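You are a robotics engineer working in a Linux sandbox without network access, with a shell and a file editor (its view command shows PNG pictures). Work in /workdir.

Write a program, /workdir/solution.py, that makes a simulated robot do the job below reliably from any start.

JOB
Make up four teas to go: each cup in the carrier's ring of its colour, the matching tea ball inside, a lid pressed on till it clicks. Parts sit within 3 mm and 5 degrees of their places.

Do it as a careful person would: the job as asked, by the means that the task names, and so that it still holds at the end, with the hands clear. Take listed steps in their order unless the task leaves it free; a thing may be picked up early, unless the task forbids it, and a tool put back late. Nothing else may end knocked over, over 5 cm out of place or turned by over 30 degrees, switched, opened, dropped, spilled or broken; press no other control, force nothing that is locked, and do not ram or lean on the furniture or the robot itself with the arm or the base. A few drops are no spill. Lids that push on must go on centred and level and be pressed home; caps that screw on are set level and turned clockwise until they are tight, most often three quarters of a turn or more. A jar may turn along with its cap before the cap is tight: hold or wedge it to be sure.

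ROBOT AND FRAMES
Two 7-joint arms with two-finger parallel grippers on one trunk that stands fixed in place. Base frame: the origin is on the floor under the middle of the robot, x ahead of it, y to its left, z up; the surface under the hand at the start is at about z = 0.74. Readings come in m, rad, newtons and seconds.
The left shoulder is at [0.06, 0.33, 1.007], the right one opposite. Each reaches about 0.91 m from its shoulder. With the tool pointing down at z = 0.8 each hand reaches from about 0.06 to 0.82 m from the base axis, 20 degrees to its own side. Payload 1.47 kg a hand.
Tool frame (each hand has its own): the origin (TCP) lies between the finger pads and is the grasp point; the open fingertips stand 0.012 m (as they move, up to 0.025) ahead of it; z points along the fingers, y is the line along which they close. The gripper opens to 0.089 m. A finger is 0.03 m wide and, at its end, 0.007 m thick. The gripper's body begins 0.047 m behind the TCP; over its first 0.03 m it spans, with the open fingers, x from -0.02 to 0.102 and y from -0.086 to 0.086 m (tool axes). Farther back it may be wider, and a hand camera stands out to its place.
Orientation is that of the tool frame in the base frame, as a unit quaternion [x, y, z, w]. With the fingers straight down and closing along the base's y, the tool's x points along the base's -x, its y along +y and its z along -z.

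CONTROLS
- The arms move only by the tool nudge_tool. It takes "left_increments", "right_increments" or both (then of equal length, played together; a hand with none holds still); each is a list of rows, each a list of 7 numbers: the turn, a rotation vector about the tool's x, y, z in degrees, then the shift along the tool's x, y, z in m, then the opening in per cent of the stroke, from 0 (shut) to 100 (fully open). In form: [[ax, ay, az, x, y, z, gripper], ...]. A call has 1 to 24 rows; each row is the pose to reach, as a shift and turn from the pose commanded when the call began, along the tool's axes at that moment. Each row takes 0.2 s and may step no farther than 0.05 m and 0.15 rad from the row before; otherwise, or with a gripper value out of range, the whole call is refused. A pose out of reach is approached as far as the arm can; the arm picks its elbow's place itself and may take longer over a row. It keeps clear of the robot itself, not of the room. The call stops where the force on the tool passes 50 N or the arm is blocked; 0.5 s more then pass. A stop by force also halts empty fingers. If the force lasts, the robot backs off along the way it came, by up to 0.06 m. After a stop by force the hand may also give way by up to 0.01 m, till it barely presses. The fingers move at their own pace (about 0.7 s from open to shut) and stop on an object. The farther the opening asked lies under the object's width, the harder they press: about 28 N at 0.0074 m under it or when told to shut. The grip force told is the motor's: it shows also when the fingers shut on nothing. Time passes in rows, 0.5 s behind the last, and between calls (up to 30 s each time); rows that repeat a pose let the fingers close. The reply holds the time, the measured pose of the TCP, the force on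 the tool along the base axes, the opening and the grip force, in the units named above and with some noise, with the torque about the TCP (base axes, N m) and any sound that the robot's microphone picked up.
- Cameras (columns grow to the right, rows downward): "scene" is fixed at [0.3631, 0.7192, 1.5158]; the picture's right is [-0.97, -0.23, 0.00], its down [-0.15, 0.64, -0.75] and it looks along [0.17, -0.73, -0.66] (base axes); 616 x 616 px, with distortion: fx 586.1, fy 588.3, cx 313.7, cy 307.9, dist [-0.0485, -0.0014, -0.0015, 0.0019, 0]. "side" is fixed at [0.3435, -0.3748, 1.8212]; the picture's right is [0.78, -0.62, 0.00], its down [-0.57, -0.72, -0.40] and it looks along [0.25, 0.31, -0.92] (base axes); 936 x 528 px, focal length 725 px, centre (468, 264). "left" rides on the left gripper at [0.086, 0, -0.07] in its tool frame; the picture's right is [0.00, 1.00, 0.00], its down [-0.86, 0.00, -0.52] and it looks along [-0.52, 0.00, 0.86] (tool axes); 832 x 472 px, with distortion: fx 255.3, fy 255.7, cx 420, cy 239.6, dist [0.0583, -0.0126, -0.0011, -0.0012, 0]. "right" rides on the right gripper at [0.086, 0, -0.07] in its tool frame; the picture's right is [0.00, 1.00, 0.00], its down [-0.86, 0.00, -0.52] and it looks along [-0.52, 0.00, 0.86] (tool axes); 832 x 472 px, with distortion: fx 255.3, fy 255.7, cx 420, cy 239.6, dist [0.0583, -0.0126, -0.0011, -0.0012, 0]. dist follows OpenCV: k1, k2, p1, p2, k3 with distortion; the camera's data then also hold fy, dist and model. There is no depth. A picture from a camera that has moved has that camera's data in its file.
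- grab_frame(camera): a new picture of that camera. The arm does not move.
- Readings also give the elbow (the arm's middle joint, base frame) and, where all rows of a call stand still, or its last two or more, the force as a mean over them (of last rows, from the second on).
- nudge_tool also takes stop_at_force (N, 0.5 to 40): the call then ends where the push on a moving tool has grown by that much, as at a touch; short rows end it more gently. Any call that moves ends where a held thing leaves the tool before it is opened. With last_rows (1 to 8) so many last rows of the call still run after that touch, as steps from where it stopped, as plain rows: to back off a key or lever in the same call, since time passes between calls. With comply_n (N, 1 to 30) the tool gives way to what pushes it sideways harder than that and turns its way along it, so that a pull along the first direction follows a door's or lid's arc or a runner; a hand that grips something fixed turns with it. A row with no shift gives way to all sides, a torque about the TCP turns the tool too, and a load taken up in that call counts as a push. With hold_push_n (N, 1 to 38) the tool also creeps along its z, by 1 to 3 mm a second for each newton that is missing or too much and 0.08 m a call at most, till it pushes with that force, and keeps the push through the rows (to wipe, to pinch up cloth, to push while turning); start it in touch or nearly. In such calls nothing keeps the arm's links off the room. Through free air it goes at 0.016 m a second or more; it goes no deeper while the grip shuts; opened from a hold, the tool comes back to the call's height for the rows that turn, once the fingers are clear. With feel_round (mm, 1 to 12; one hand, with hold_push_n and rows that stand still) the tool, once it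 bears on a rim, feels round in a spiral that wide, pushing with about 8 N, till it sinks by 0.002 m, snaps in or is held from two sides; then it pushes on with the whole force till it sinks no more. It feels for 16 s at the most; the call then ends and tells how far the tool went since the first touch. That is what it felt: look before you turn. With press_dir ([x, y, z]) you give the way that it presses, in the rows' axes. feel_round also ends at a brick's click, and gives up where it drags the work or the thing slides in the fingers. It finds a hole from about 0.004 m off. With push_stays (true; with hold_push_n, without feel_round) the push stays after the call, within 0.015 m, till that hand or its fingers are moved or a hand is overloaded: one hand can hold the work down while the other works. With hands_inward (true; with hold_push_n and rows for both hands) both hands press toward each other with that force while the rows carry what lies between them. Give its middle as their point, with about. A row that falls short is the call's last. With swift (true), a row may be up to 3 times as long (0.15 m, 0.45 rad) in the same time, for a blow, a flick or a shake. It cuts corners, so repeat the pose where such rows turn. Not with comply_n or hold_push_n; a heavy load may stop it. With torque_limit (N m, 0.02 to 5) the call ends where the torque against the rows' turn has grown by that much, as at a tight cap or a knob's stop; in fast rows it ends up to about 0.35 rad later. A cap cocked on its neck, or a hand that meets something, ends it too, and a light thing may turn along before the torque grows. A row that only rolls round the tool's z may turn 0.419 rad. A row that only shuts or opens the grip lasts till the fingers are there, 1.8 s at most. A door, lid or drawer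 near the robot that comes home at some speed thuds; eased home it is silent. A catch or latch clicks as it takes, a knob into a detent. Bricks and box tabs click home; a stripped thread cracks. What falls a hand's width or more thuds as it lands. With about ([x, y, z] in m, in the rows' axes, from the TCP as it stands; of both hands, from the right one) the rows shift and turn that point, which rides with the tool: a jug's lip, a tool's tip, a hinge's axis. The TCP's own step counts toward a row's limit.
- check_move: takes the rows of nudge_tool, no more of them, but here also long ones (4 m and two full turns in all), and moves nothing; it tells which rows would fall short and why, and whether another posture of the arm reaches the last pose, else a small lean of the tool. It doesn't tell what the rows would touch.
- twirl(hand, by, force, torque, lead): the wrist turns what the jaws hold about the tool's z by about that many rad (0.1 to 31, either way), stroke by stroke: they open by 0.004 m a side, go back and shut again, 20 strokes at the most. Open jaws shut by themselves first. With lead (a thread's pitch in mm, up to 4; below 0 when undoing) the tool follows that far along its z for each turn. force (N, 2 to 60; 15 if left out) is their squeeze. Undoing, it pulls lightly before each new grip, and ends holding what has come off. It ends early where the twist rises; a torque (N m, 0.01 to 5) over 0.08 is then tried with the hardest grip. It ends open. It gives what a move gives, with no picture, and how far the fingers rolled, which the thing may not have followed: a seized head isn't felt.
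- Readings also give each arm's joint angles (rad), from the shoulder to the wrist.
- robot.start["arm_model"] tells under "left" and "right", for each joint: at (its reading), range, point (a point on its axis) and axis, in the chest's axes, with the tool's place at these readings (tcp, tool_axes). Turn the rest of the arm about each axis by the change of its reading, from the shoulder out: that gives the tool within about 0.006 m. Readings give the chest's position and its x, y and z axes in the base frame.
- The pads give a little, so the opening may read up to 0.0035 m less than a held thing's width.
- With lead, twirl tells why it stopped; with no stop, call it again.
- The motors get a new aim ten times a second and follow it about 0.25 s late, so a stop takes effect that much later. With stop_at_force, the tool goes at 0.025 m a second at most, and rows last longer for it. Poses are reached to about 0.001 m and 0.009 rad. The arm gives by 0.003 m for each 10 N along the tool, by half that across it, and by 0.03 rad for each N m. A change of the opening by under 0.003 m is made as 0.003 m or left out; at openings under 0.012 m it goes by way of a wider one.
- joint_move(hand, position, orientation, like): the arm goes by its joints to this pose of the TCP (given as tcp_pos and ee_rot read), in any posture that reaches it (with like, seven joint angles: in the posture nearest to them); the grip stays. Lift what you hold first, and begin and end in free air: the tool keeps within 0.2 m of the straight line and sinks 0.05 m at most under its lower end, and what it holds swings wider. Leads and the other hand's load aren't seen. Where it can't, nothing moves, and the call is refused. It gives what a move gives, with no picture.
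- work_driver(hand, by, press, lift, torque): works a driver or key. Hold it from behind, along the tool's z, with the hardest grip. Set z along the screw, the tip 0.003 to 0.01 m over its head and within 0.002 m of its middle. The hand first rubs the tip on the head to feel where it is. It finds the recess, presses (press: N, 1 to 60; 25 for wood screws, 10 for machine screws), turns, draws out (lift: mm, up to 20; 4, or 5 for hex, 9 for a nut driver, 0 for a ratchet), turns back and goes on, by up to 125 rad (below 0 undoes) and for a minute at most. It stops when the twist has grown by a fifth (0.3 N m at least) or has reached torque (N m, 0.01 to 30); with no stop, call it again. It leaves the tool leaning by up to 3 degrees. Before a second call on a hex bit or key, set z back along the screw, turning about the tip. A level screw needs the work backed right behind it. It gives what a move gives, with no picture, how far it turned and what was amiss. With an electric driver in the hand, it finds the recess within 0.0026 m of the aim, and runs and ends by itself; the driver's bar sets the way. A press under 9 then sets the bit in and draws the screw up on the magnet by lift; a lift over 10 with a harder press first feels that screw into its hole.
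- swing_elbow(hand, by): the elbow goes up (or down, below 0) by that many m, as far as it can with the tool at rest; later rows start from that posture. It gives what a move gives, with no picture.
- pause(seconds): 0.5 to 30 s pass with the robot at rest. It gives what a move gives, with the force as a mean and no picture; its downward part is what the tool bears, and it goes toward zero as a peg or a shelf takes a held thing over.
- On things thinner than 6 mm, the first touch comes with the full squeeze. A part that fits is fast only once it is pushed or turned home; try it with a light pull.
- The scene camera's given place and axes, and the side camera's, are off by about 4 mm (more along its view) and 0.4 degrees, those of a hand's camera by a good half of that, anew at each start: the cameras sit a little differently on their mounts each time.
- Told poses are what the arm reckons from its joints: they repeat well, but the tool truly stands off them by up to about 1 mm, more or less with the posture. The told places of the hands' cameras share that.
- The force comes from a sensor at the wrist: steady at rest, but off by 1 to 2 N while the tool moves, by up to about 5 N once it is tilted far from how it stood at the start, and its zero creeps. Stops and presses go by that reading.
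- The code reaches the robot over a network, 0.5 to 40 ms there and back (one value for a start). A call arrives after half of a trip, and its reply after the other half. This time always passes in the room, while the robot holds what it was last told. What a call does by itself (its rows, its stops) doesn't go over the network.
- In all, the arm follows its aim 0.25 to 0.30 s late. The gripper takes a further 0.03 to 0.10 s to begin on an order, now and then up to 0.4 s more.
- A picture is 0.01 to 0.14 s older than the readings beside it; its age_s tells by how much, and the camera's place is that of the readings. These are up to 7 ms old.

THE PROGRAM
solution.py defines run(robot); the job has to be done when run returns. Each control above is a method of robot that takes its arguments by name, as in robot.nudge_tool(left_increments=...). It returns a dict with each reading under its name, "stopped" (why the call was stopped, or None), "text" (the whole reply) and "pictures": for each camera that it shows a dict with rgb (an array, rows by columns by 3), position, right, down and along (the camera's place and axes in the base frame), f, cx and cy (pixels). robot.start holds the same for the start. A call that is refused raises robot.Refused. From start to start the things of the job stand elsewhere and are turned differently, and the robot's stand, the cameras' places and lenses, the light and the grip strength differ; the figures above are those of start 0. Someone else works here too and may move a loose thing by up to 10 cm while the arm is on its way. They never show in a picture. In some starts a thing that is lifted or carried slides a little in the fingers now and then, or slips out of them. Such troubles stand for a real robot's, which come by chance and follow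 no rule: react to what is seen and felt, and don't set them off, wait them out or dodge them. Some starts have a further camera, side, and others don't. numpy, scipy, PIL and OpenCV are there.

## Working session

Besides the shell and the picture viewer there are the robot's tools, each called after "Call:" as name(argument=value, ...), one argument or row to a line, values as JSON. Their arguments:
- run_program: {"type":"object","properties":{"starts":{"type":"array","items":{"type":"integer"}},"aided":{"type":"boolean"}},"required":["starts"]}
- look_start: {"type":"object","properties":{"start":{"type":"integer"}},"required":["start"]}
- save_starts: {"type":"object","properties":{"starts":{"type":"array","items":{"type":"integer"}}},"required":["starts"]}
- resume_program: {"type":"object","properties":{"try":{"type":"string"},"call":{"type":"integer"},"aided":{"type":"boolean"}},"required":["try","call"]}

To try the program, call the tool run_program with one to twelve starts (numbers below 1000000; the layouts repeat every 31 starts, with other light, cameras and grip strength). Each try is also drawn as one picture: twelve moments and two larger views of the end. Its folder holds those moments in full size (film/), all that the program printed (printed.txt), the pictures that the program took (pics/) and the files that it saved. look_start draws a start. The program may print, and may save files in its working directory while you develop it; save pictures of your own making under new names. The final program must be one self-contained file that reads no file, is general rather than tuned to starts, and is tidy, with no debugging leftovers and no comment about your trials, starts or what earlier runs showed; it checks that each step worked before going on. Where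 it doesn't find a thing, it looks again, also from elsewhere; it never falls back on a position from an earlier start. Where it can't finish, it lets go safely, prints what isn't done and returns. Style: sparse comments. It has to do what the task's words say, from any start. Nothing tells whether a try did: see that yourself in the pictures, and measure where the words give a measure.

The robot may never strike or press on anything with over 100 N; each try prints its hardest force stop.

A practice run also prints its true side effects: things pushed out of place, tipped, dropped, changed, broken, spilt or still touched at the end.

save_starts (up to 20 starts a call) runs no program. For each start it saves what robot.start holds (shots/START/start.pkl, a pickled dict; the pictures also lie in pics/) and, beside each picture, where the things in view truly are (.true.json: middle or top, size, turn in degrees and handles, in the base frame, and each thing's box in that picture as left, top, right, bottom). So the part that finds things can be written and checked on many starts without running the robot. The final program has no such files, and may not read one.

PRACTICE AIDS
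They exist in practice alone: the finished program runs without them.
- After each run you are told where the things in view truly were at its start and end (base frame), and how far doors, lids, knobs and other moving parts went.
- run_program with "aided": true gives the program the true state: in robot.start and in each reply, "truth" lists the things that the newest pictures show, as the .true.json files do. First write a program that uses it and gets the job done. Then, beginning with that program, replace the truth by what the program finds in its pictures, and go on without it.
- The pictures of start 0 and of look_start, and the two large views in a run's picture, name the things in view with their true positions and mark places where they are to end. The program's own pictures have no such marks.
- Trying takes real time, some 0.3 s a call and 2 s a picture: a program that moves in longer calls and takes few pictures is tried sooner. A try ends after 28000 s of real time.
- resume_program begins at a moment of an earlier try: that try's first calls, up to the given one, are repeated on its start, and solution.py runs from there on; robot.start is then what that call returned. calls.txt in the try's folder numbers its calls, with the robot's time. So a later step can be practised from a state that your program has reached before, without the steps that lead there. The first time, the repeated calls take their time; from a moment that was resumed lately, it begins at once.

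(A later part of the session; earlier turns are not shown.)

```bash
cd /workdir && ls && cat build.sh && wc -l src/*.py
```

```text
__pycache__
build.sh
dev
pics
runs
shots
solution.py
src
src_v1
start0
tmp
#!/bin/bash
cd /workdir; cat src/*.py > solution.py
for f in "$@"; do cat dev/$f.py >> solution.py; done
python -m pyflakes solution.py 2>/dev/null | head; python -m py_compile solution.py && wc -l solution.py
  260 src/10_geometry.py
  163 src/20_arm.py
  214 src/30_view.py
  338 src/35_world.py
  257 src/40_plan.py
  397 src/50_job.py
 1629 total
```

```bash
cd /workdir && cat src/10_geometry.py src/20_arm.py
```

```text
"""Make up four teas to go: cups into the carrier, tea balls into the cups, lids pressed on."""
import itertools
from collections import Counter, namedtuple
from contextlib import contextmanager
from functools import lru_cache

import cv2
import numpy as np
from scipy.spatial.transform import Rotation

deg = np.radians
UP = np.array([0.0, 0.0, 1.0])
TABLE = 0.74

WOOD, WHITE, RED, GREEN, BLUE, YELLOW, DARK = range(7)
COLOURS = {RED: "red", GREEN: "green", BLUE: "blue", YELLOW: "yellow"}

# Each part is a stack of convex bodies of revolution: (white?, [(radius, height), ...]).
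SHAPES = {
    "cup": [(False, [(0.0225, 0.003), (0.0298, 0.067)]),
            (True, [(0.0305, 0.0682), (0.0312, 0.0702), (0.0305, 0.0724)])],
    "ball": [(False, [(0.008, 0.0), (0.011, 0.003), (0.013, 0.010), (0.0115, 0.0175), (0.005, 0.0235)]),
             (False, [(0.003, 0.024), (0.0045, 0.029)])],
    "lid": [(True, [(0.0344, 0.0), (0.0327, 0.009)]),
            (True, [(0.0245, 0.009), (0.0232, 0.0218)])],
}
CUP_BASE = (True, [(0.0221, 0.0), (0.0226, 0.004)])
KINDS = ("cup", "ball", "lid")
HEIGHT = {"cup": 0.072, "ball": 0.029, "lid": 0.022}
RADIUS = {"cup": 0.031, "ball": 0.013, "lid": 0.0345}
SOFT_WIDTH = {"cup": 0.0624, "lid": 0.0499}
SEAT_HEIGHT = {"cup": 0.0, "ball": 0.005, "lid": 0.066}

CARRIER_HALF, CARRIER_TOP, CARRIER_FLOOR = 0.094, TABLE + 0.0366, TABLE + 0.004
RING_PITCH, RING_INNER, RING_OUTER = 0.096, 0.0295, 0.0384
CARD_HALF, CARD_DEPTH, CARD_HEIGHT, CARD_LEAN = 0.21, 0.193, 0.265, deg(27)

STROKE = 0.0887
CAMERA = (0.086, 0.0, -0.07)
WRIST_BACK, WRIST_ASIDE = 0.247, 0.076
UPPER_ARM, FOREARM, FOREARM_KINK = 0.2977, 0.3512, deg(12.75)
MAX_STRETCH, EASY_STRETCH = 0.6435, 0.62


class Trouble(Exception):
    """A step did not go as planned."""


def rotation(vector):
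    return cv2.Rodrigues(np.asarray(vector, float))[0]


def turn_of(matrix):
    return Rotation.from_matrix(matrix).as_rotvec()


def unit(vector):
    return vector / np.linalg.norm(vector)


def heading(angle):
    return np.array([np.cos(angle), np.sin(angle), 0.0])


def apart(a, b):
    return float(np.hypot(a[0] - b[0], a[1] - b[1]))


def circle(centre, axis, radius, count):
    u = unit(np.cross(axis, [1.0, 0, 0] if abs(axis[0]) < 0.8 else [0, 1.0, 0]))
    angle = np.arange(count)[:, None] * (2 * np.pi / count)
    return centre + radius * (np.cos(angle) * u + np.sin(angle) * np.cross(axis, u))


class Pose:
    """Tool pose. A positive tilt leans the fingers to the camera's side; with no roll they close along a level line."""

    def __init__(self, p, yaw, tilt=0.0, roll=0.0):
        self.p, self.angles = np.array(p, float), np.array([yaw, tilt, roll], float)
        self.yaw, self.tilt, self.roll = self.angles
        (cy, ct, cr), (sy, st, sr) = np.cos(self.angles), np.sin(self.angles)
        self.R = (np.array([[-cy, -sy, 0], [-sy, cy, 0], [0, 0, -1]])
                  @ np.array([[1, 0, 0], [0, cr, -sr], [0, sr, cr]]) @ np.array([[ct, 0, st], [0, 1, 0], [-st, 0, ct]]))

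    def moved(self, shift):
        return Pose(self.p + shift, *self.angles)

    def at_height(self, z):
        return self.moved((z - self.p[2]) * UP)

    def to_world(self, points):
        return self.p + np.asarray(points) @ self.R.T

    def steps_to(self, other, stride, turn):
        shift, swing = other.p - self.p, other.angles - self.angles
        count = max(1, int(np.ceil(max(np.linalg.norm(shift) / stride, np.linalg.norm(swing) / turn))))
        return [Pose(self.p + s * shift, *(self.angles + s * swing)) for s in np.arange(1, count + 1) / count]


Body = namedtuple("Body", "owner label points")


class Thing:
    """A cup, ball or lid: the middle of its foot, its axis, and the ring that it has gone to."""

    def __init__(self, kind, colour, foot, axis=UP, seat=None):
        self.kind, self.colour, self.seat = kind, colour, seat
        self.foot, self.axis = np.array(foot, float), np.array(axis, float)
        self.doubt, self.misses, self.last_seen, self.moves = 1.0, 0, 0, 0
        self.upset, self.failures = False, Counter()

    def __str__(self):
        return "lid" if self.kind == "lid" else f"{COLOURS[self.colour]} {self.kind}"

    def placed(self, foot, axis=None):
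        return Thing(self.kind, self.colour, foot, self.axis if axis is None else axis, self.seat)

    def shift(self, motion):
        self.foot, self.axis = motion.apply(self.foot), motion.R @ self.axis

    def at(self, height):
        return self.foot + height * self.axis

    @property
    def middle(self):
        return self.at(HEIGHT[self.kind] / 2)

    @property
    def upright(self):
        return self.axis[2] > np.cos(deg(10))

    def bodies(self, count=48):
        spokes = circle(np.zeros(3), self.axis, 1.0, count)
        shape = SHAPES[self.kind] + [CUP_BASE] * int(self.kind == "cup" and self.axis[2] < 0.5)
        return [Body(self, WHITE if white else self.colour, np.vstack([self.at(h) + r * spokes for r, h in profile]))
                for white, profile in shape]

    def outline(self):
        return np.vstack([body.points for body in self.bodies(12)])

    def distance(self, points):
        along = (points - self.foot) @ self.axis
        radial = np.sqrt(np.maximum(((points - self.foot) ** 2).sum(-1) - along ** 2, 0))
        height = HEIGHT[self.kind]
        taper = {"cup": (0.023, 0.031), "ball": (0.013, 0.013), "lid": (0.037, 0.026)}[self.kind]
        return corner_distance(radial - np.interp(along, (0, height), taper),
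                               np.abs(along - height / 2) - height / 2)


class Motion:
    """A small rigid motion: a shift, and a turn about a pivot."""

    def __init__(self, pivot, twist):
        self.pivot, self.twist, self.R = pivot, twist, rotation(twist[3:])

    def apply(self, points):
        return self.pivot + self.twist[:3] + (points - self.pivot) @ self.R.T


def corner_distance(*gaps):
    gaps = np.array(gaps)
    return np.linalg.norm(np.maximum(gaps, 0), axis=0) + np.minimum(gaps.max(0), 0)


class Fixture:
    """Something that stands flat on the table, with a frame of its own."""

    def __init__(self, x, y, yaw):
        self.origin, self.yaw, self.R = np.array([x, y, 0.0]), yaw, rotation(UP * yaw)

    def to_world(self, points):
        return self.origin + np.asarray(points) @ self.R.T

    def to_own(self, points):
        return (points - self.origin) @ self.R

    def shift(self, motion):
        Fixture.__init__(self, *motion.apply(self.origin)[:2], self.yaw + motion.twist[5])


class Carrier(Fixture):
    def __init__(self, x, y, yaw, corners):
        super().__init__(x, y, yaw)
        self.corners = corners

    def ring(self, colour, z=CARRIER_TOP):
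        return self.to_world([*(np.array(self.corners[colour]) * RING_PITCH / 2), z])

    def rings(self):
        return [Body(self, colour, circle(self.ring(colour), UP, RING_OUTER, 48)) for colour in COLOURS]

    def bodies(self):
        side = np.linspace(-CARRIER_HALF, CARRIER_HALF, 5)
        box = self.to_world(list(itertools.product(side, side, (TABLE, CARRIER_TOP - 0.0005))))
        return [Body(self, WOOD, box)] + self.rings()

    def distance(self, points):
        x, y, z = self.to_own(points).T
        return corner_distance(np.abs(x) - CARRIER_HALF, np.abs(y) - CARRIER_HALF, z - CARRIER_TOP)


class Card(Fixture):
    """The instruction card; its frame lies in the middle of its front edge, x pointing into it."""

    def sheet(self, across, height):
        across, height = np.broadcast_arrays(across, height)
        return self.to_world(np.stack([height * np.tan(CARD_LEAN), across, TABLE + height], -1))

    def bodies(self):
        across, height = np.meshgrid(np.linspace(-CARD_HALF, CARD_HALF, 29), np.linspace(0, CARD_HEIGHT, 19))
        base = self.to_world([(x, y, TABLE) for x in np.linspace(0, CARD_DEPTH, 9) for y in across[0, ::4]])
        return [Body(self, WHITE, self.sheet(across.ravel(), height.ravel())), Body(self, WHITE, base)]

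    def distance(self, points):
        x, y, z = self.to_own(points).T
        front = (z - TABLE) * np.sin(CARD_LEAN) - x * np.cos(CARD_LEAN)
        return corner_distance(np.maximum(front, np.maximum(x - CARD_DEPTH, z - TABLE - CARD_HEIGHT)),
                               np.abs(y) - CARD_HALF)


def fingertip(width):
    """How far the fingertips stand ahead of the TCP: they swing on 55 mm links."""
    return float(np.sqrt(0.055 ** 2 - (0.0355 - (STROKE - width) / 2) ** 2) - 0.030)


def hand_slabs(width):
    """The hand as slabs between two rectangles (x from, x to, y from, y to, z) in the tool frame."""
    tip, pad = fingertip(width), width / 2
    elbow = (np.interp(width, (0.008, 0.027, STROKE), (0.055, 0.063, 0.086)),
             np.interp(width, (0.008, 0.027, STROKE), (-0.043, -0.047, -0.07)))
    finger = [((-0.0155, 0.0155, pad, pad + 0.007, tip), (-0.0155, 0.0155, pad, pad + 0.007, tip - 0.01)),
              ((-0.0155, 0.0155, pad, pad + 0.013, tip - 0.01), (-0.0155, 0.0155, pad, pad + 0.013, tip - 0.042)),
              ((-0.015, 0.015, pad + 0.002, pad + 0.014, tip - 0.042), (-0.015, 0.015, pad * 0.6, *elbow))]
    mirrored = [tuple((x0, x1, -y1, -y0, z) for x0, x1, y0, y1, z in slab) for slab in finger]
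    return finger + mirrored + [
        ((-0.021, 0.035, -0.052, 0.052, -0.048), (-0.038, 0.038, -0.052, 0.052, -0.15)),
        ((-0.057, -0.03, -0.019, 0.019, -0.077), (-0.057, -0.03, -0.019, 0.019, -0.13)),
        ((0.07, 0.11, -0.02, 0.02, -0.06), (0.08, 0.112, -0.02, 0.02, -0.1)),
        ((0.08, 0.1, -0.01, 0.01, -0.1), (0.035, 0.055, -0.01, 0.01, -0.16)),
        ((-0.046, 0.046, -0.046, 0.046, -0.15), (-0.05, 0.05, -0.05, 0.05, -0.3))]


@lru_cache(maxsize=128)
def slab_points(width):
    """Points all over each slab of the hand."""
    slabs = []
    for near, far in np.array(hand_slabs(width)):
        gap = 0.011 if near[4] > -0.04 else 0.02 if near[4] > -0.14 else 0.035
        points = []
        for s in np.linspace(0, 1, int(np.linalg.norm(far - near) / gap) + 2):
            x0, x1, y0, y1, z = near + s * (far - near)
            xs, ys = np.linspace(x0, x1, int((x1 - x0) / gap) + 2), np.linspace(y0, y1, int((y1 - y0) / gap) + 2)
            points += [(x, y, z) for x in xs for y in ys if s == 0 or x in (x0, x1) or y in (y0, y1)]
        slabs.append(np.array(points))
    return slabs


@lru_cache(maxsize=128)
def hand_points(width):
    return np.vstack(slab_points(width))

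class Arm:
    """One arm: its readings, its reach and its moves."""

    def __init__(self, robot, side):
        self.robot, self.side = robot, side
        self.sign = 1 if side == "left" else -1
        start = robot.start
        self.shoulder = (np.array(start["chest position"])
                         + np.array(start["arm_model"][side]["point"][1]) @ np.array(start["chest axes"]))
        self.opening = min(STROKE, start[f"{side}_gripper_width"])
        self.mount = np.zeros(6)
        self.held = None
        self.heard = []
        self.read(start)

    def read(self, reply):
        side = self.side
        self.R = Rotation.from_quat(reply[f"{side}_ee_rot"]).as_matrix()
        self.p = np.array(reply[f"{side}_tcp_pos"])
        self.width, self.squeeze = reply[f"{side}_gripper_width"], reply[f"{side}_gripper_force"]
        self.force = np.array(reply[f"{side}_contact_force"])
        self.elbow = np.array(reply[f"{side}_elbow"])
        self.joints = np.array(reply[f"{side}_joint angles"])
        self.stopped = reply["stopped"]
        if reply.get("heard"):
            self.heard.append(str(reply["heard"]))
        # The yaw is counted through as the wrist has wound it, not modulo a full turn.
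        wound = self.outward(self.p) + self.sign * (self.joints[6] + self.joints[4] * np.cos(self.joints[5]))
        yaw = np.arctan2(-self.R[0, 1], self.R[1, 1])
        yaw += 2 * np.pi * np.round((wound - yaw) / (2 * np.pi))
        self.pose = Pose(self.p, yaw, np.arctan2(self.R[2, 0], -self.R[2, 2]), -np.arcsin(self.R[2, 1]))

    def outward(self, point):
        """The yaw that puts the camera on the far side of the hand: the middle of the wrist's range."""
        return np.pi + np.arctan2(point[1] - self.shoulder[1], point[0] - self.shoulder[0])

    def wrist(self, pose):
        axis = pose.R[:, 2]
        centre = pose.p - WRIST_BACK * axis
        back = self.shoulder - centre
        return centre + WRIST_ASIDE * unit(back - (back @ axis) * axis)

    def stretch(self, pose):
        return float(np.linalg.norm(self.wrist(pose) - self.shoulder))

    def strain(self, pose):
        """How near the wrist is to flipping over: it must not bend sideways while it is straight or bent back."""
        line = self.wrist(pose) - self.shoulder
        length, out = np.linalg.norm(line), unit(line * [1, 1, 0])
        spread = np.arccos(min(1.0, (FOREARM ** 2 + length ** 2 - UPPER_ARM ** 2) / (2 * FOREARM * length)))
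        pitch = np.arcsin(line[2] / length) - spread - FOREARM_KINK
        bend = pose.R[:, 2] @ (np.sin(pitch) * out - np.cos(pitch) * UP)
        sideways = abs(pose.R[:, 2] @ np.cross(UP, out))
        return max(0.0, sideways - 0.12 - 1.2 * max(0.0, bend)) + 0.5 * max(0.0, -bend - 0.4)

    def within_reach(self, pose):
        """The pose, drawn toward the shoulder as far as need be."""
        for _ in range(4):
            excess = self.stretch(pose) - MAX_STRETCH
            if excess <= 0:
                break
            pose = pose.moved((excess + 0.0002) * heading(self.outward(pose.p)))
        return pose

    def follow(self, poses, **options):
        """Runs through closely spaced poses; returns why it stopped early, or None."""
        poses = list(poses)
        while poses:
            batch, poses = poses[:24], poses[24:]
            percent = min(100.0, 100 * self.opening / STROKE)
            rows = [[*np.degrees(turn_of(self.R.T @ pose.R)).tolist(), *((pose.p - self.p) @ self.R).tolist(), percent]
                    for pose in batch]
            try:
                self.read(self.robot.nudge_tool(**{f"{self.side}_increments": rows}, **options))
            except self.robot.Refused as refusal:
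                raise Trouble(f"a move was refused: {refusal}") from refusal
            if self.stopped:
                return self.stopped
            if poses and (np.linalg.norm(batch[-1].p - self.p) > 0.008
                          or np.linalg.norm(turn_of(self.R.T @ batch[-1].R)) > 0.02):
                poses = self.pose.steps_to(batch[-1], 0.03, 0.1) + poses
                if np.linalg.norm(batch[-1].p - self.p) > 0.03:
                    return "the arm fell short"
        return None

    def move(self, *waypoints, stride=0.04, rest=0, **options):
        poses, last = [], self.pose
        for waypoint in waypoints:
            poses += last.steps_to(waypoint, stride, 0.125)
            last = waypoint
        return self.follow([self.within_reach(pose) for pose in poses[:-1]] + poses[-1:] * (1 + rest), **options)

    def off(self, pose):
        return max(np.linalg.norm(pose.p - self.p), 0.15 * np.linalg.norm(turn_of(self.R.T @ pose.R)))

    def settle(self, pose, within=0.0012):
        for _ in range(2):
            if self.off(pose) < within:
                return
            self.move(pose, stride=0.02, rest=1)
        if self.off(pose) > 0.004:
            raise Trouble(f"the {self.side} arm does not get to its pose")

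    def stand(self, rows, **options):
        still = [[0.0] * 6 + [min(100.0, 100 * self.opening / STROKE)]] * rows
        self.read(self.robot.nudge_tool(**{f"{self.side}_increments": still}, **options))

    def grip(self, opening):
        self.opening = opening
        self.stand(3)

    def raise_elbow(self):
        """Brings the elbow back up once it has drifted to a side."""
        line = unit(self.wrist(self.pose) - self.shoulder)
        out = self.elbow - self.shoulder
        if abs(unit(out - (out @ line) * line) @ unit(np.cross(UP, line))) > np.sin(deg(38)):
            try:
                self.read(self.robot.swing_elbow(hand=self.side, by=0.2))
            except self.robot.Refused:
                pass

    @property
    def twisted(self):
        return np.abs(self.joints[[0, 2, 4]]).max() > deg(105) or self.joints[5] < deg(-55)

    def reposture(self, pose):
        """Goes by the joints to a pose in free air, with the elbow up and the wrist unwound."""
        joints = np.array([self.sign * (np.pi - self.outward(pose.p)), -0.2, 0.0, 2.1, 0.0, 1.0, 0.0])
        try:
            self.read(self.robot.joint_move(hand=self.side, position=pose.p.tolist(), like=joints.tolist(),
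                                            orientation=Rotation.from_matrix(pose.R).as_quat().tolist()))
        except self.robot.Refused as refusal:
            raise Trouble(f"the {self.side} arm cannot unwind: {refusal}") from refusal

    @property
    def gripping(self):
        return self.width > self.opening + 0.0012 and self.squeeze > 2

    def hand_bodies(self):
        return [Body(self, DARK, self.p + points @ self.R.T) for points in slab_points(round(self.width, 3))]

    def link_bodies(self):
        joints = [self.shoulder, self.elbow, self.wrist(self.pose)]
        return [Body(self, DARK, np.vstack([circle(a + s * (b - a), unit(b - a), 0.07, 8) for s in np.linspace(-0.2, 1.2, 8)]))
                for a, b in zip(joints, joints[1:])]

    def carried(self):
        return held_at(self.held, self.pose)


# A held thing in the tool's frame; `lean` is the tilt and roll at which the tool sets it down.
Hold = namedtuple("Hold", "thing grasp foot axis lean")


def hold_of(thing, pose, grasp):
    x, y, z = axis = thing.axis @ pose.R
    lean = (np.arctan2(x, -z), -np.arcsin(y)) if grasp.style in ("rim", "boss") else (grasp.tilt, 0.0)
    return Hold(thing, grasp, (thing.foot - pose.p) @ pose.R, axis, lean)


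def held_at(hold, pose):
    return hold.thing.placed(pose.to_world(hold.foot), pose.R @ hold.axis)
```

```bash
cd /workdir && cat src/50_job.py
```

```text
TOLERANCE = 0.0017
ATTEMPTS = 8
VANTAGE_POINTS = [(0.42, 0.2), (0.72, 0.35), (0.72, 0.1), (0.5, 0.5), (0.33, 0.0), (0.8, 0.5), (0.33, 0.4), (0.58, 0.25)]


class Job:
    def __init__(self, robot):
        self.robot, self.world = robot, World()
        self.arms = [Arm(robot, "left"), Arm(robot, "right")]
        self.planner = Planner(self.world, self.arms)
        self.done, self.attempts = set(), Counter()

    def other(self, arm):
        return self.arms[1 - self.arms.index(arm)]

    def picture(self, arm):
        return View(self.robot.grab_frame(camera=arm.side)["pictures"][arm.side], arm, self.other(arm))

    def look(self, arm, survey=False):
        view = self.picture(arm)
        if survey:
            self.world.map_table(view)
            self.world.find_card()
        self.world.observe(view)
        return view

    def travel(self, arm, goal):
        for _ in range(2):
            stopped = arm.move(*self.planner.route(arm, goal), stride=0.03 if arm.held else 0.045, rest=1)
            self.check_hold(arm)
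            if not stopped:
                return arm.settle(goal, 0.003)
            if "left the tool" not in stopped:
                break
        raise Trouble(f"the {arm.side} arm was stopped: {stopped}")

    def check_hold(self, arm):
        if arm.held and not arm.gripping:
            raise Trouble(f"the {arm.held.thing} slipped out")

    def park(self, arm):
        place = np.array([0.44, arm.sign * 0.46, 0.99])
        pose = Pose(place, arm.outward(place))
        if arm.off(pose) > 0.01:
            self.travel(arm, pose)
        if arm.twisted:
            arm.reposture(pose)

    def call_up(self, arm):
        """Makes room for one arm to work."""
        self.park(self.other(arm))
        if arm.twisted:
            self.park(arm)

    def hover(self, arm, point, height):
        """Brings the camera straight above a point, or as near as it gets."""
        eye = np.array([point[0], point[1], TABLE + height])
        arm.opening = arm.opening if arm.held else STROKE
        pose = self.planner.best_yaw(arm, eye, CAMERA, deg(18), 0.0, arm.opening, (), after=arm.pose)[1]
        while not pose or self.planner.clearance(arm, pose, arm.opening, hold=arm.held) < 0.002:
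            pose = arm.within_reach(pose_for(eye, CAMERA, arm.outward(eye), deg(30)))
            eye = eye + 0.02 * heading(arm.outward(eye)) + 0.005 * UP
        self.travel(arm, pose)

    def overlook(self, arm, point, height=0.25):
        self.hover(arm, point, height)
        return self.look(arm)

    def tour(self, near=None, arms=None):
        """Takes a hand to one vantage point after another: the nearest first, or else the least seen."""
        arms = arms or self.arms
        stops = [(arm, (x, arm.sign * y)) for arm in arms for x, y in VANTAGE_POINTS]
        if near is not None:
            stops.append((min(arms, key=lambda arm: apart(arm.shoulder, near)), tuple(near)))
        while stops:
            arm, point = min(stops, key=lambda stop: -self.world.unexplored(stop[1]) if near is None else apart(stop[1], near))
            stops.remove((arm, point))
            try:
                self.call_up(arm)
                self.hover(arm, point, 0.31)
            except Trouble:
                continue
            yield arm

    def search(self, found, near=None, arms=None):
        """Looks from one place after another until `found` says so."""
        for arm in () if found() else self.tour(near, arms):
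            self.look(arm, survey=True)
            if found():
                break
        return found()

    def survey(self):
        """Maps the table and finds how each hand's camera sits."""
        for arm in self.arms:
            self.park(arm)
        for arm in self.arms:
            self.look(arm, survey=True)
        for arm in self.arms:
            self.call_up(arm)
            place = np.array([0.56, arm.sign * 0.3, 1.0])
            self.travel(arm, Pose(place, arm.outward(place), deg(42)))
            self.look(arm, survey=True)
            if not self.search(lambda: self.world.carrier, (0.6, 0.0), [arm]):
                raise Trouble("the carrier was not found")
            self.calibrate(arm)
        self.search(lambda: all(self.world.count(kind) >= len(COLOURS) for kind in KINDS))

    def calibrate(self, arm):
        for _ in range(3):
            views, before = [], self.world.carrier.origin
            for turn, back in ((65, 0.125), (0, 0.17), (-65, 0.125)):
                middle = self.world.carrier.to_world(CARRIER_TOP * UP)
                yaw = arm.outward(middle) + arm.sign * deg(turn)
                self.travel(arm, arm.within_reach(pose_for(middle, (0.03, 0, back), yaw)))
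                views.append(self.look(arm, survey=True))
            if apart(before, self.world.carrier.origin) < 0.015 and self.world.calibrate(arm, views):
                return

    def examine(self, thing):
        """Finds a part that may have fallen, and how it lies."""
        world = self.world
        if thing in world.things:
            world.things.remove(thing)
        for arm in self.tour(thing.foot):
            guesses = world.postures(self.picture(arm), thing)
            if guesses:
                middle, views = guesses[0].middle, []
                for aside in (0.11, -0.11, 0.0):
                    outward = arm.outward(middle)
                    self.hover(arm, middle + aside * heading(outward + np.pi / 2) + 0.5 * abs(aside) * heading(outward),
                               middle[2] - TABLE + 0.16 + 2 * RADIUS[thing.kind])
                    views.insert(0, self.picture(arm))
                if world.reinstate(thing, guesses[:3] + world.postures(views[0], thing)[:9], views):
                    return
        raise Trouble(f"the {thing} was not found")

    def approach(self, plan, thing):
        """Brings the open fingers round a part; returns False if it is no longer where the plan had it."""
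        arm, planned, watched = plan.arm, thing.foot, thing.upright and not thing.seat
        self.call_up(arm)
        arm.opening = plan.grasp.jaws.opening
        self.travel(arm, plan.pick.moved(0.04 * UP))
        if watched and not self.still_at(arm, thing, planned, 0.008):
            return False
        pick, aimed = plan.pick.moved(thing.foot - planned), thing.foot
        arm.settle(pick.moved(0.04 * UP), 0.002)
        if arm.move(pick, stride=0.01, stop_at_force=4):
            raise Trouble(f"the fingers met something on their way to the {thing}")
        if watched and not self.still_at(arm, thing, aimed, 0.003):
            self.withdraw(arm)
            return False
        return True

    def still_at(self, arm, thing, place, within):
        if thing in self.look(arm).found and apart(thing.foot, place) < within:
            return True
        self.robot.pause(seconds=1.0)
        return False

    def take(self, plan, thing):
        arm = plan.arm
        arm.grip(plan.grasp.jaws.shut)
        if not arm.gripping:
            arm.grip(plan.grasp.jaws.opening)
            raise Trouble(f"the fingers shut beside the {thing}")
        hold = hold_of(thing, arm.pose, plan.grasp)
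        arm.held = hold._replace(foot=hold.foot * [1, 0, 1])

    def aim(self, arm, foot):
        """The pose that has the held part ready to be set down, with its foot at this place."""
        return pose_for(foot, arm.held.foot, arm.pose.yaw, *arm.held.lean)

    def bring_over(self, arm, seat, spot):
        """Carries the held part to above its place, which is measured anew from there."""
        world, thing = self.world, arm.held.thing
        lift = lift_of(thing, seat) * UP
        for _ in range(4):
            foot = world.place_of(thing, seat, spot)
            pose = self.planner.setting(arm, arm.held, foot, seat, arm.pose)[1]
            if not pose:
                raise Trouble(f"no way to set the {thing} down")
            self.travel(arm, pose.moved(lift))
            view = self.look(arm)
            if not seat:
                return
            if world.carrier not in view.found:
                self.overlook(arm, world.carrier.origin, 0.31)
            elif apart(foot, world.place_of(thing, seat)) < 0.008:
                return
        raise Trouble("the carrier cannot be made out")

    def deliver(self, arm, seat, spot):
        thing = arm.held.thing
        for _ in range(3):
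            self.bring_over(arm, seat, spot)
            place = self.set_down(arm, seat, spot)
            if place is not None:
                thing.foot, thing.axis, thing.seat, thing.doubt = place, UP, seat, 1.0
                thing.upset, thing.moves = arm.held.grasp.style == "across", thing.moves + 1
                return self.let_go(arm)
            above = self.world.place_of(thing, seat, spot) + lift_of(thing, seat) * UP
            arm.move(arm.pose.at_height(self.aim(arm, above).p[2]), stride=0.01)
            self.check_hold(arm)
        raise Trouble(f"the {thing} does not go down into its place")

    def set_down(self, arm, seat, spot):
        """Lowers the held part till it stands; returns where, or None if it did not get there."""
        thing = arm.held.thing
        place = self.world.place_of(thing, seat, spot)
        arm.settle(self.aim(arm, place + (lift_of(thing, seat) - 0.005) * UP))
        # A tilted hand would wedge in the cup, so it lets the ball go a little short of the floor.
        short = max(0.0, 0.04 * (abs(arm.pose.tilt) - BALL_TILT - deg(1))) * bool(seat and thing.kind == "ball")
        if seat:
            if self.lower(arm, place + (short + 0.011) * UP):
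                return None
            if thing.kind == "lid":
                self.look(arm)
                place = self.world.place_of(thing, seat)
            arm.settle(self.aim(arm, place + (short + 0.009) * UP), 0.0005)
        self.lower(arm, place + (short or -0.003) * UP)
        if seat and thing.kind == "lid":
            return place if self.press(arm, place) else None
        return place if arm.carried().foot[2] < place[2] + short + (0.006 if seat else 0.012) else None

    def lower(self, arm, foot):
        """Brings the held part down to this place; tells whether it touched something."""
        touched = arm.move(self.aim(arm, foot), stride=0.01, rest=1, stop_at_force=2.5)
        self.check_hold(arm)
        return bool(touched)

    def press(self, arm, place):
        """Presses the lid till it clicks; leaning inward makes up for the arm's giving way outward."""
        way = (unit(0.28 * heading(arm.outward(arm.p)) - UP) @ arm.R).tolist()
        arm.heard.clear()
        for force in (12, 18, 22, 26, 30):
            arm.stand(4, hold_push_n=force, press_dir=way)
            if "snap" in arm.heard or arm.carried().foot[2] > place[2] + 0.0045:
                break
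        arm.stand(3, hold_push_n=2, press_dir=way)
        return "snap" in arm.heard

    def let_go(self, arm):
        arm.grip(arm.held.grasp.jaws.release)
        arm.held = None
        self.withdraw(arm)

    def withdraw(self, arm):
        pose = arm.within_reach(arm.pose.at_height(max(arm.p[2] + 0.04, TABLE + 0.13)))
        if arm.move(pose, stride=0.02, rest=1):
            arm.move(pose, stride=0.02, rest=1)
        arm.raise_elbow()

    def carry(self, plan, thing, seat):
        """Brings a part to its seat, or to the plan's spot on the table."""
        arm, goal = plan.arm, seat if plan.spot is None else None
        try:
            if not self.approach(plan, thing):
                thing.upset = self.attempts[thing.kind, seat] > 2
                self.overlook(arm, thing.foot)
                return
            self.take(plan, thing)
            arm.move(arm.pose.moved(0.02 * UP), stride=0.01)
            self.check_hold(arm)
            self.deliver(arm, goal, plan.spot)
        except Trouble:
            thing.failures[arm, plan.grasp] += 1
            thing.upset = not thing.seat
            raise
        if goal:
            self.inspect(arm, seat)

    def fetch(self, kind, seat):
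        world = self.world
        if not self.search(lambda: world.loose(kind, seat)):
            self.attempts[kind, seat] += ATTEMPTS // 2
            self.examine(Thing(kind, WHITE if kind == "lid" else seat, world.carrier.origin))
        things = sorted(world.loose(kind, seat), key=lambda thing: (
            apart(thing.foot, world.carrier.ring(seat)) + thing.misses if kind == "lid" else -thing.last_seen))
        for thing in (self.planner.shut_in() if kind == "cup" else []) + things:
            goal = seat if thing.kind == "lid" else thing.colour
            plan = self.planner.plan(thing, goal) if thing.kind == kind else self.planner.staged(thing, goal)
            if plan:
                return self.carry(plan, thing, goal)
        if things:
            raise Trouble("there is no way to take it")

    def recentre(self, kind, seat):
        """Slides a seated part into the middle."""
        thing = self.world.seated("lid", seat) or self.world.seated(kind, seat)
        arm = self.planner.nudging(thing, self.target(thing), self.arms).arm
        self.call_up(arm)
        if thing in self.inspect(arm, seat).found and thing not in self.done:
            plan = self.planner.nudging(thing, self.target(thing), [arm])
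            self.approach(plan, thing)
            self.take(plan, thing)
            goal = arm.pose.moved((self.target(thing) - arm.carried().foot) * [1, 1, 0])
            for _ in range(2):
                if apart(arm.p, goal.p) > 0.0003:
                    arm.move(goal, rest=1, stop_at_force=4)
            shift = (arm.carried().foot - thing.foot) * [1, 1, 0]
            for rider in self.world.riders(thing):
                rider.foot = rider.foot + shift
            self.let_go(arm)
            self.inspect(arm, seat)

    def target(self, thing):
        return self.world.place_of(thing, thing.seat) if thing.kind == "ball" else self.world.carrier.ring(thing.seat)

    def inspect(self, arm, seat):
        """Checks from straight above that the parts in one ring are there and centred."""
        world = self.world
        view = self.overlook(arm, world.carrier.ring(seat))
        if apart(view.origin, world.carrier.ring(seat)) > 0.02:
            view = self.overlook(arm, world.carrier.ring(seat))
        cup, ball, lid = (world.seated(kind, seat) for kind in KINDS)
        for thing in (lid,) if lid else (cup, ball):
            if thing in view.found and apart(thing.foot, self.target(thing)) < TOLERANCE:
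                self.done.add(thing)
            else:
                self.done.discard(thing)
        if ball and ball in self.done and apart(ball.foot, world.carrier.ring(seat)) > 1.4 * TOLERANCE:
            self.done.discard(lid or cup)
        return view

    def is_done(self, kind, seat):
        return self.world.seated(kind, seat) in self.done

    def free_hand(self, arm):
        """Leaves a hand empty and clear of the table after a step that failed."""
        if not arm.held:
            if arm.p[2] < TABLE + 0.12:
                self.withdraw(arm)
            return
        thing = arm.held.thing
        if arm.gripping and not thing.seat:
            arm.move(arm.pose.at_height(max(arm.p[2], TABLE + 0.15)), stride=0.02)
            for spot in sorted(self.world.free_spots(thing), key=lambda spot: apart(spot, arm.p) + apart(spot, arm.shoulder)):
                if self.planner.setting(arm, arm.held, spot, None, arm.pose)[1]:
                    return self.deliver(arm, None, spot)
            arm.move(arm.pose.at_height(TABLE), stride=0.01, stop_at_force=2.5)
        if not thing.seat:
            thing.foot, thing.upset = arm.carried().foot, True
        self.let_go(arm)
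        self.robot.pause(seconds=1.5)

    def next_step(self):
        for index, kind in enumerate(KINDS):
            seats = [seat for seat in COLOURS if not self.is_done(kind, seat) and self.attempts[kind, seat] < ATTEMPTS
                     and all(self.world.seated(earlier, seat) for earlier in KINDS[:index])]
            if seats:
                return kind, min(seats, key=lambda seat: (self.attempts[kind, seat] // 4,
                                                          -round(self.world.carrier.ring(seat)[0], 1)))
        return None

    def work(self):
        while step := self.next_step():
            self.attempts[step] += 1
            try:
                for arm in self.arms:
                    self.free_hand(arm)
                for thing in [thing for thing in self.world.things if thing.upset]:
                    self.examine(thing)
                (self.recentre if self.world.seated(*step) else self.fetch)(*step)
            except Trouble as trouble:
                print(f"{COLOURS[step[1]]} {step[0]}: {trouble}")

    def run(self):
        self.survey()
        self.work()
        # Each finished tea is checked once more, now that its neighbours have been handled.
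        for seat in COLOURS:
            if self.is_done("lid", seat):
                self.done.discard(self.world.seated("lid", seat))
                self.attempts["lid", seat] = ATTEMPTS // 2
        self.work()

    def stand_down(self):
        for step, arm in itertools.product((self.free_hand, self.park), self.arms):
            try:
                step(arm)
            except Trouble as trouble:
                print(f"{arm.side} arm: {trouble}")


def run(robot):
    job = Job(robot)
    try:
        job.run()
    except Trouble as trouble:
        print(f"gave up: {trouble}")
    job.stand_down()
    for kind, seat in itertools.product(KINDS, COLOURS):
        if not job.is_done(kind, seat):
            print(f"not done: the {kind} of the {COLOURS[seat]} tea")
```

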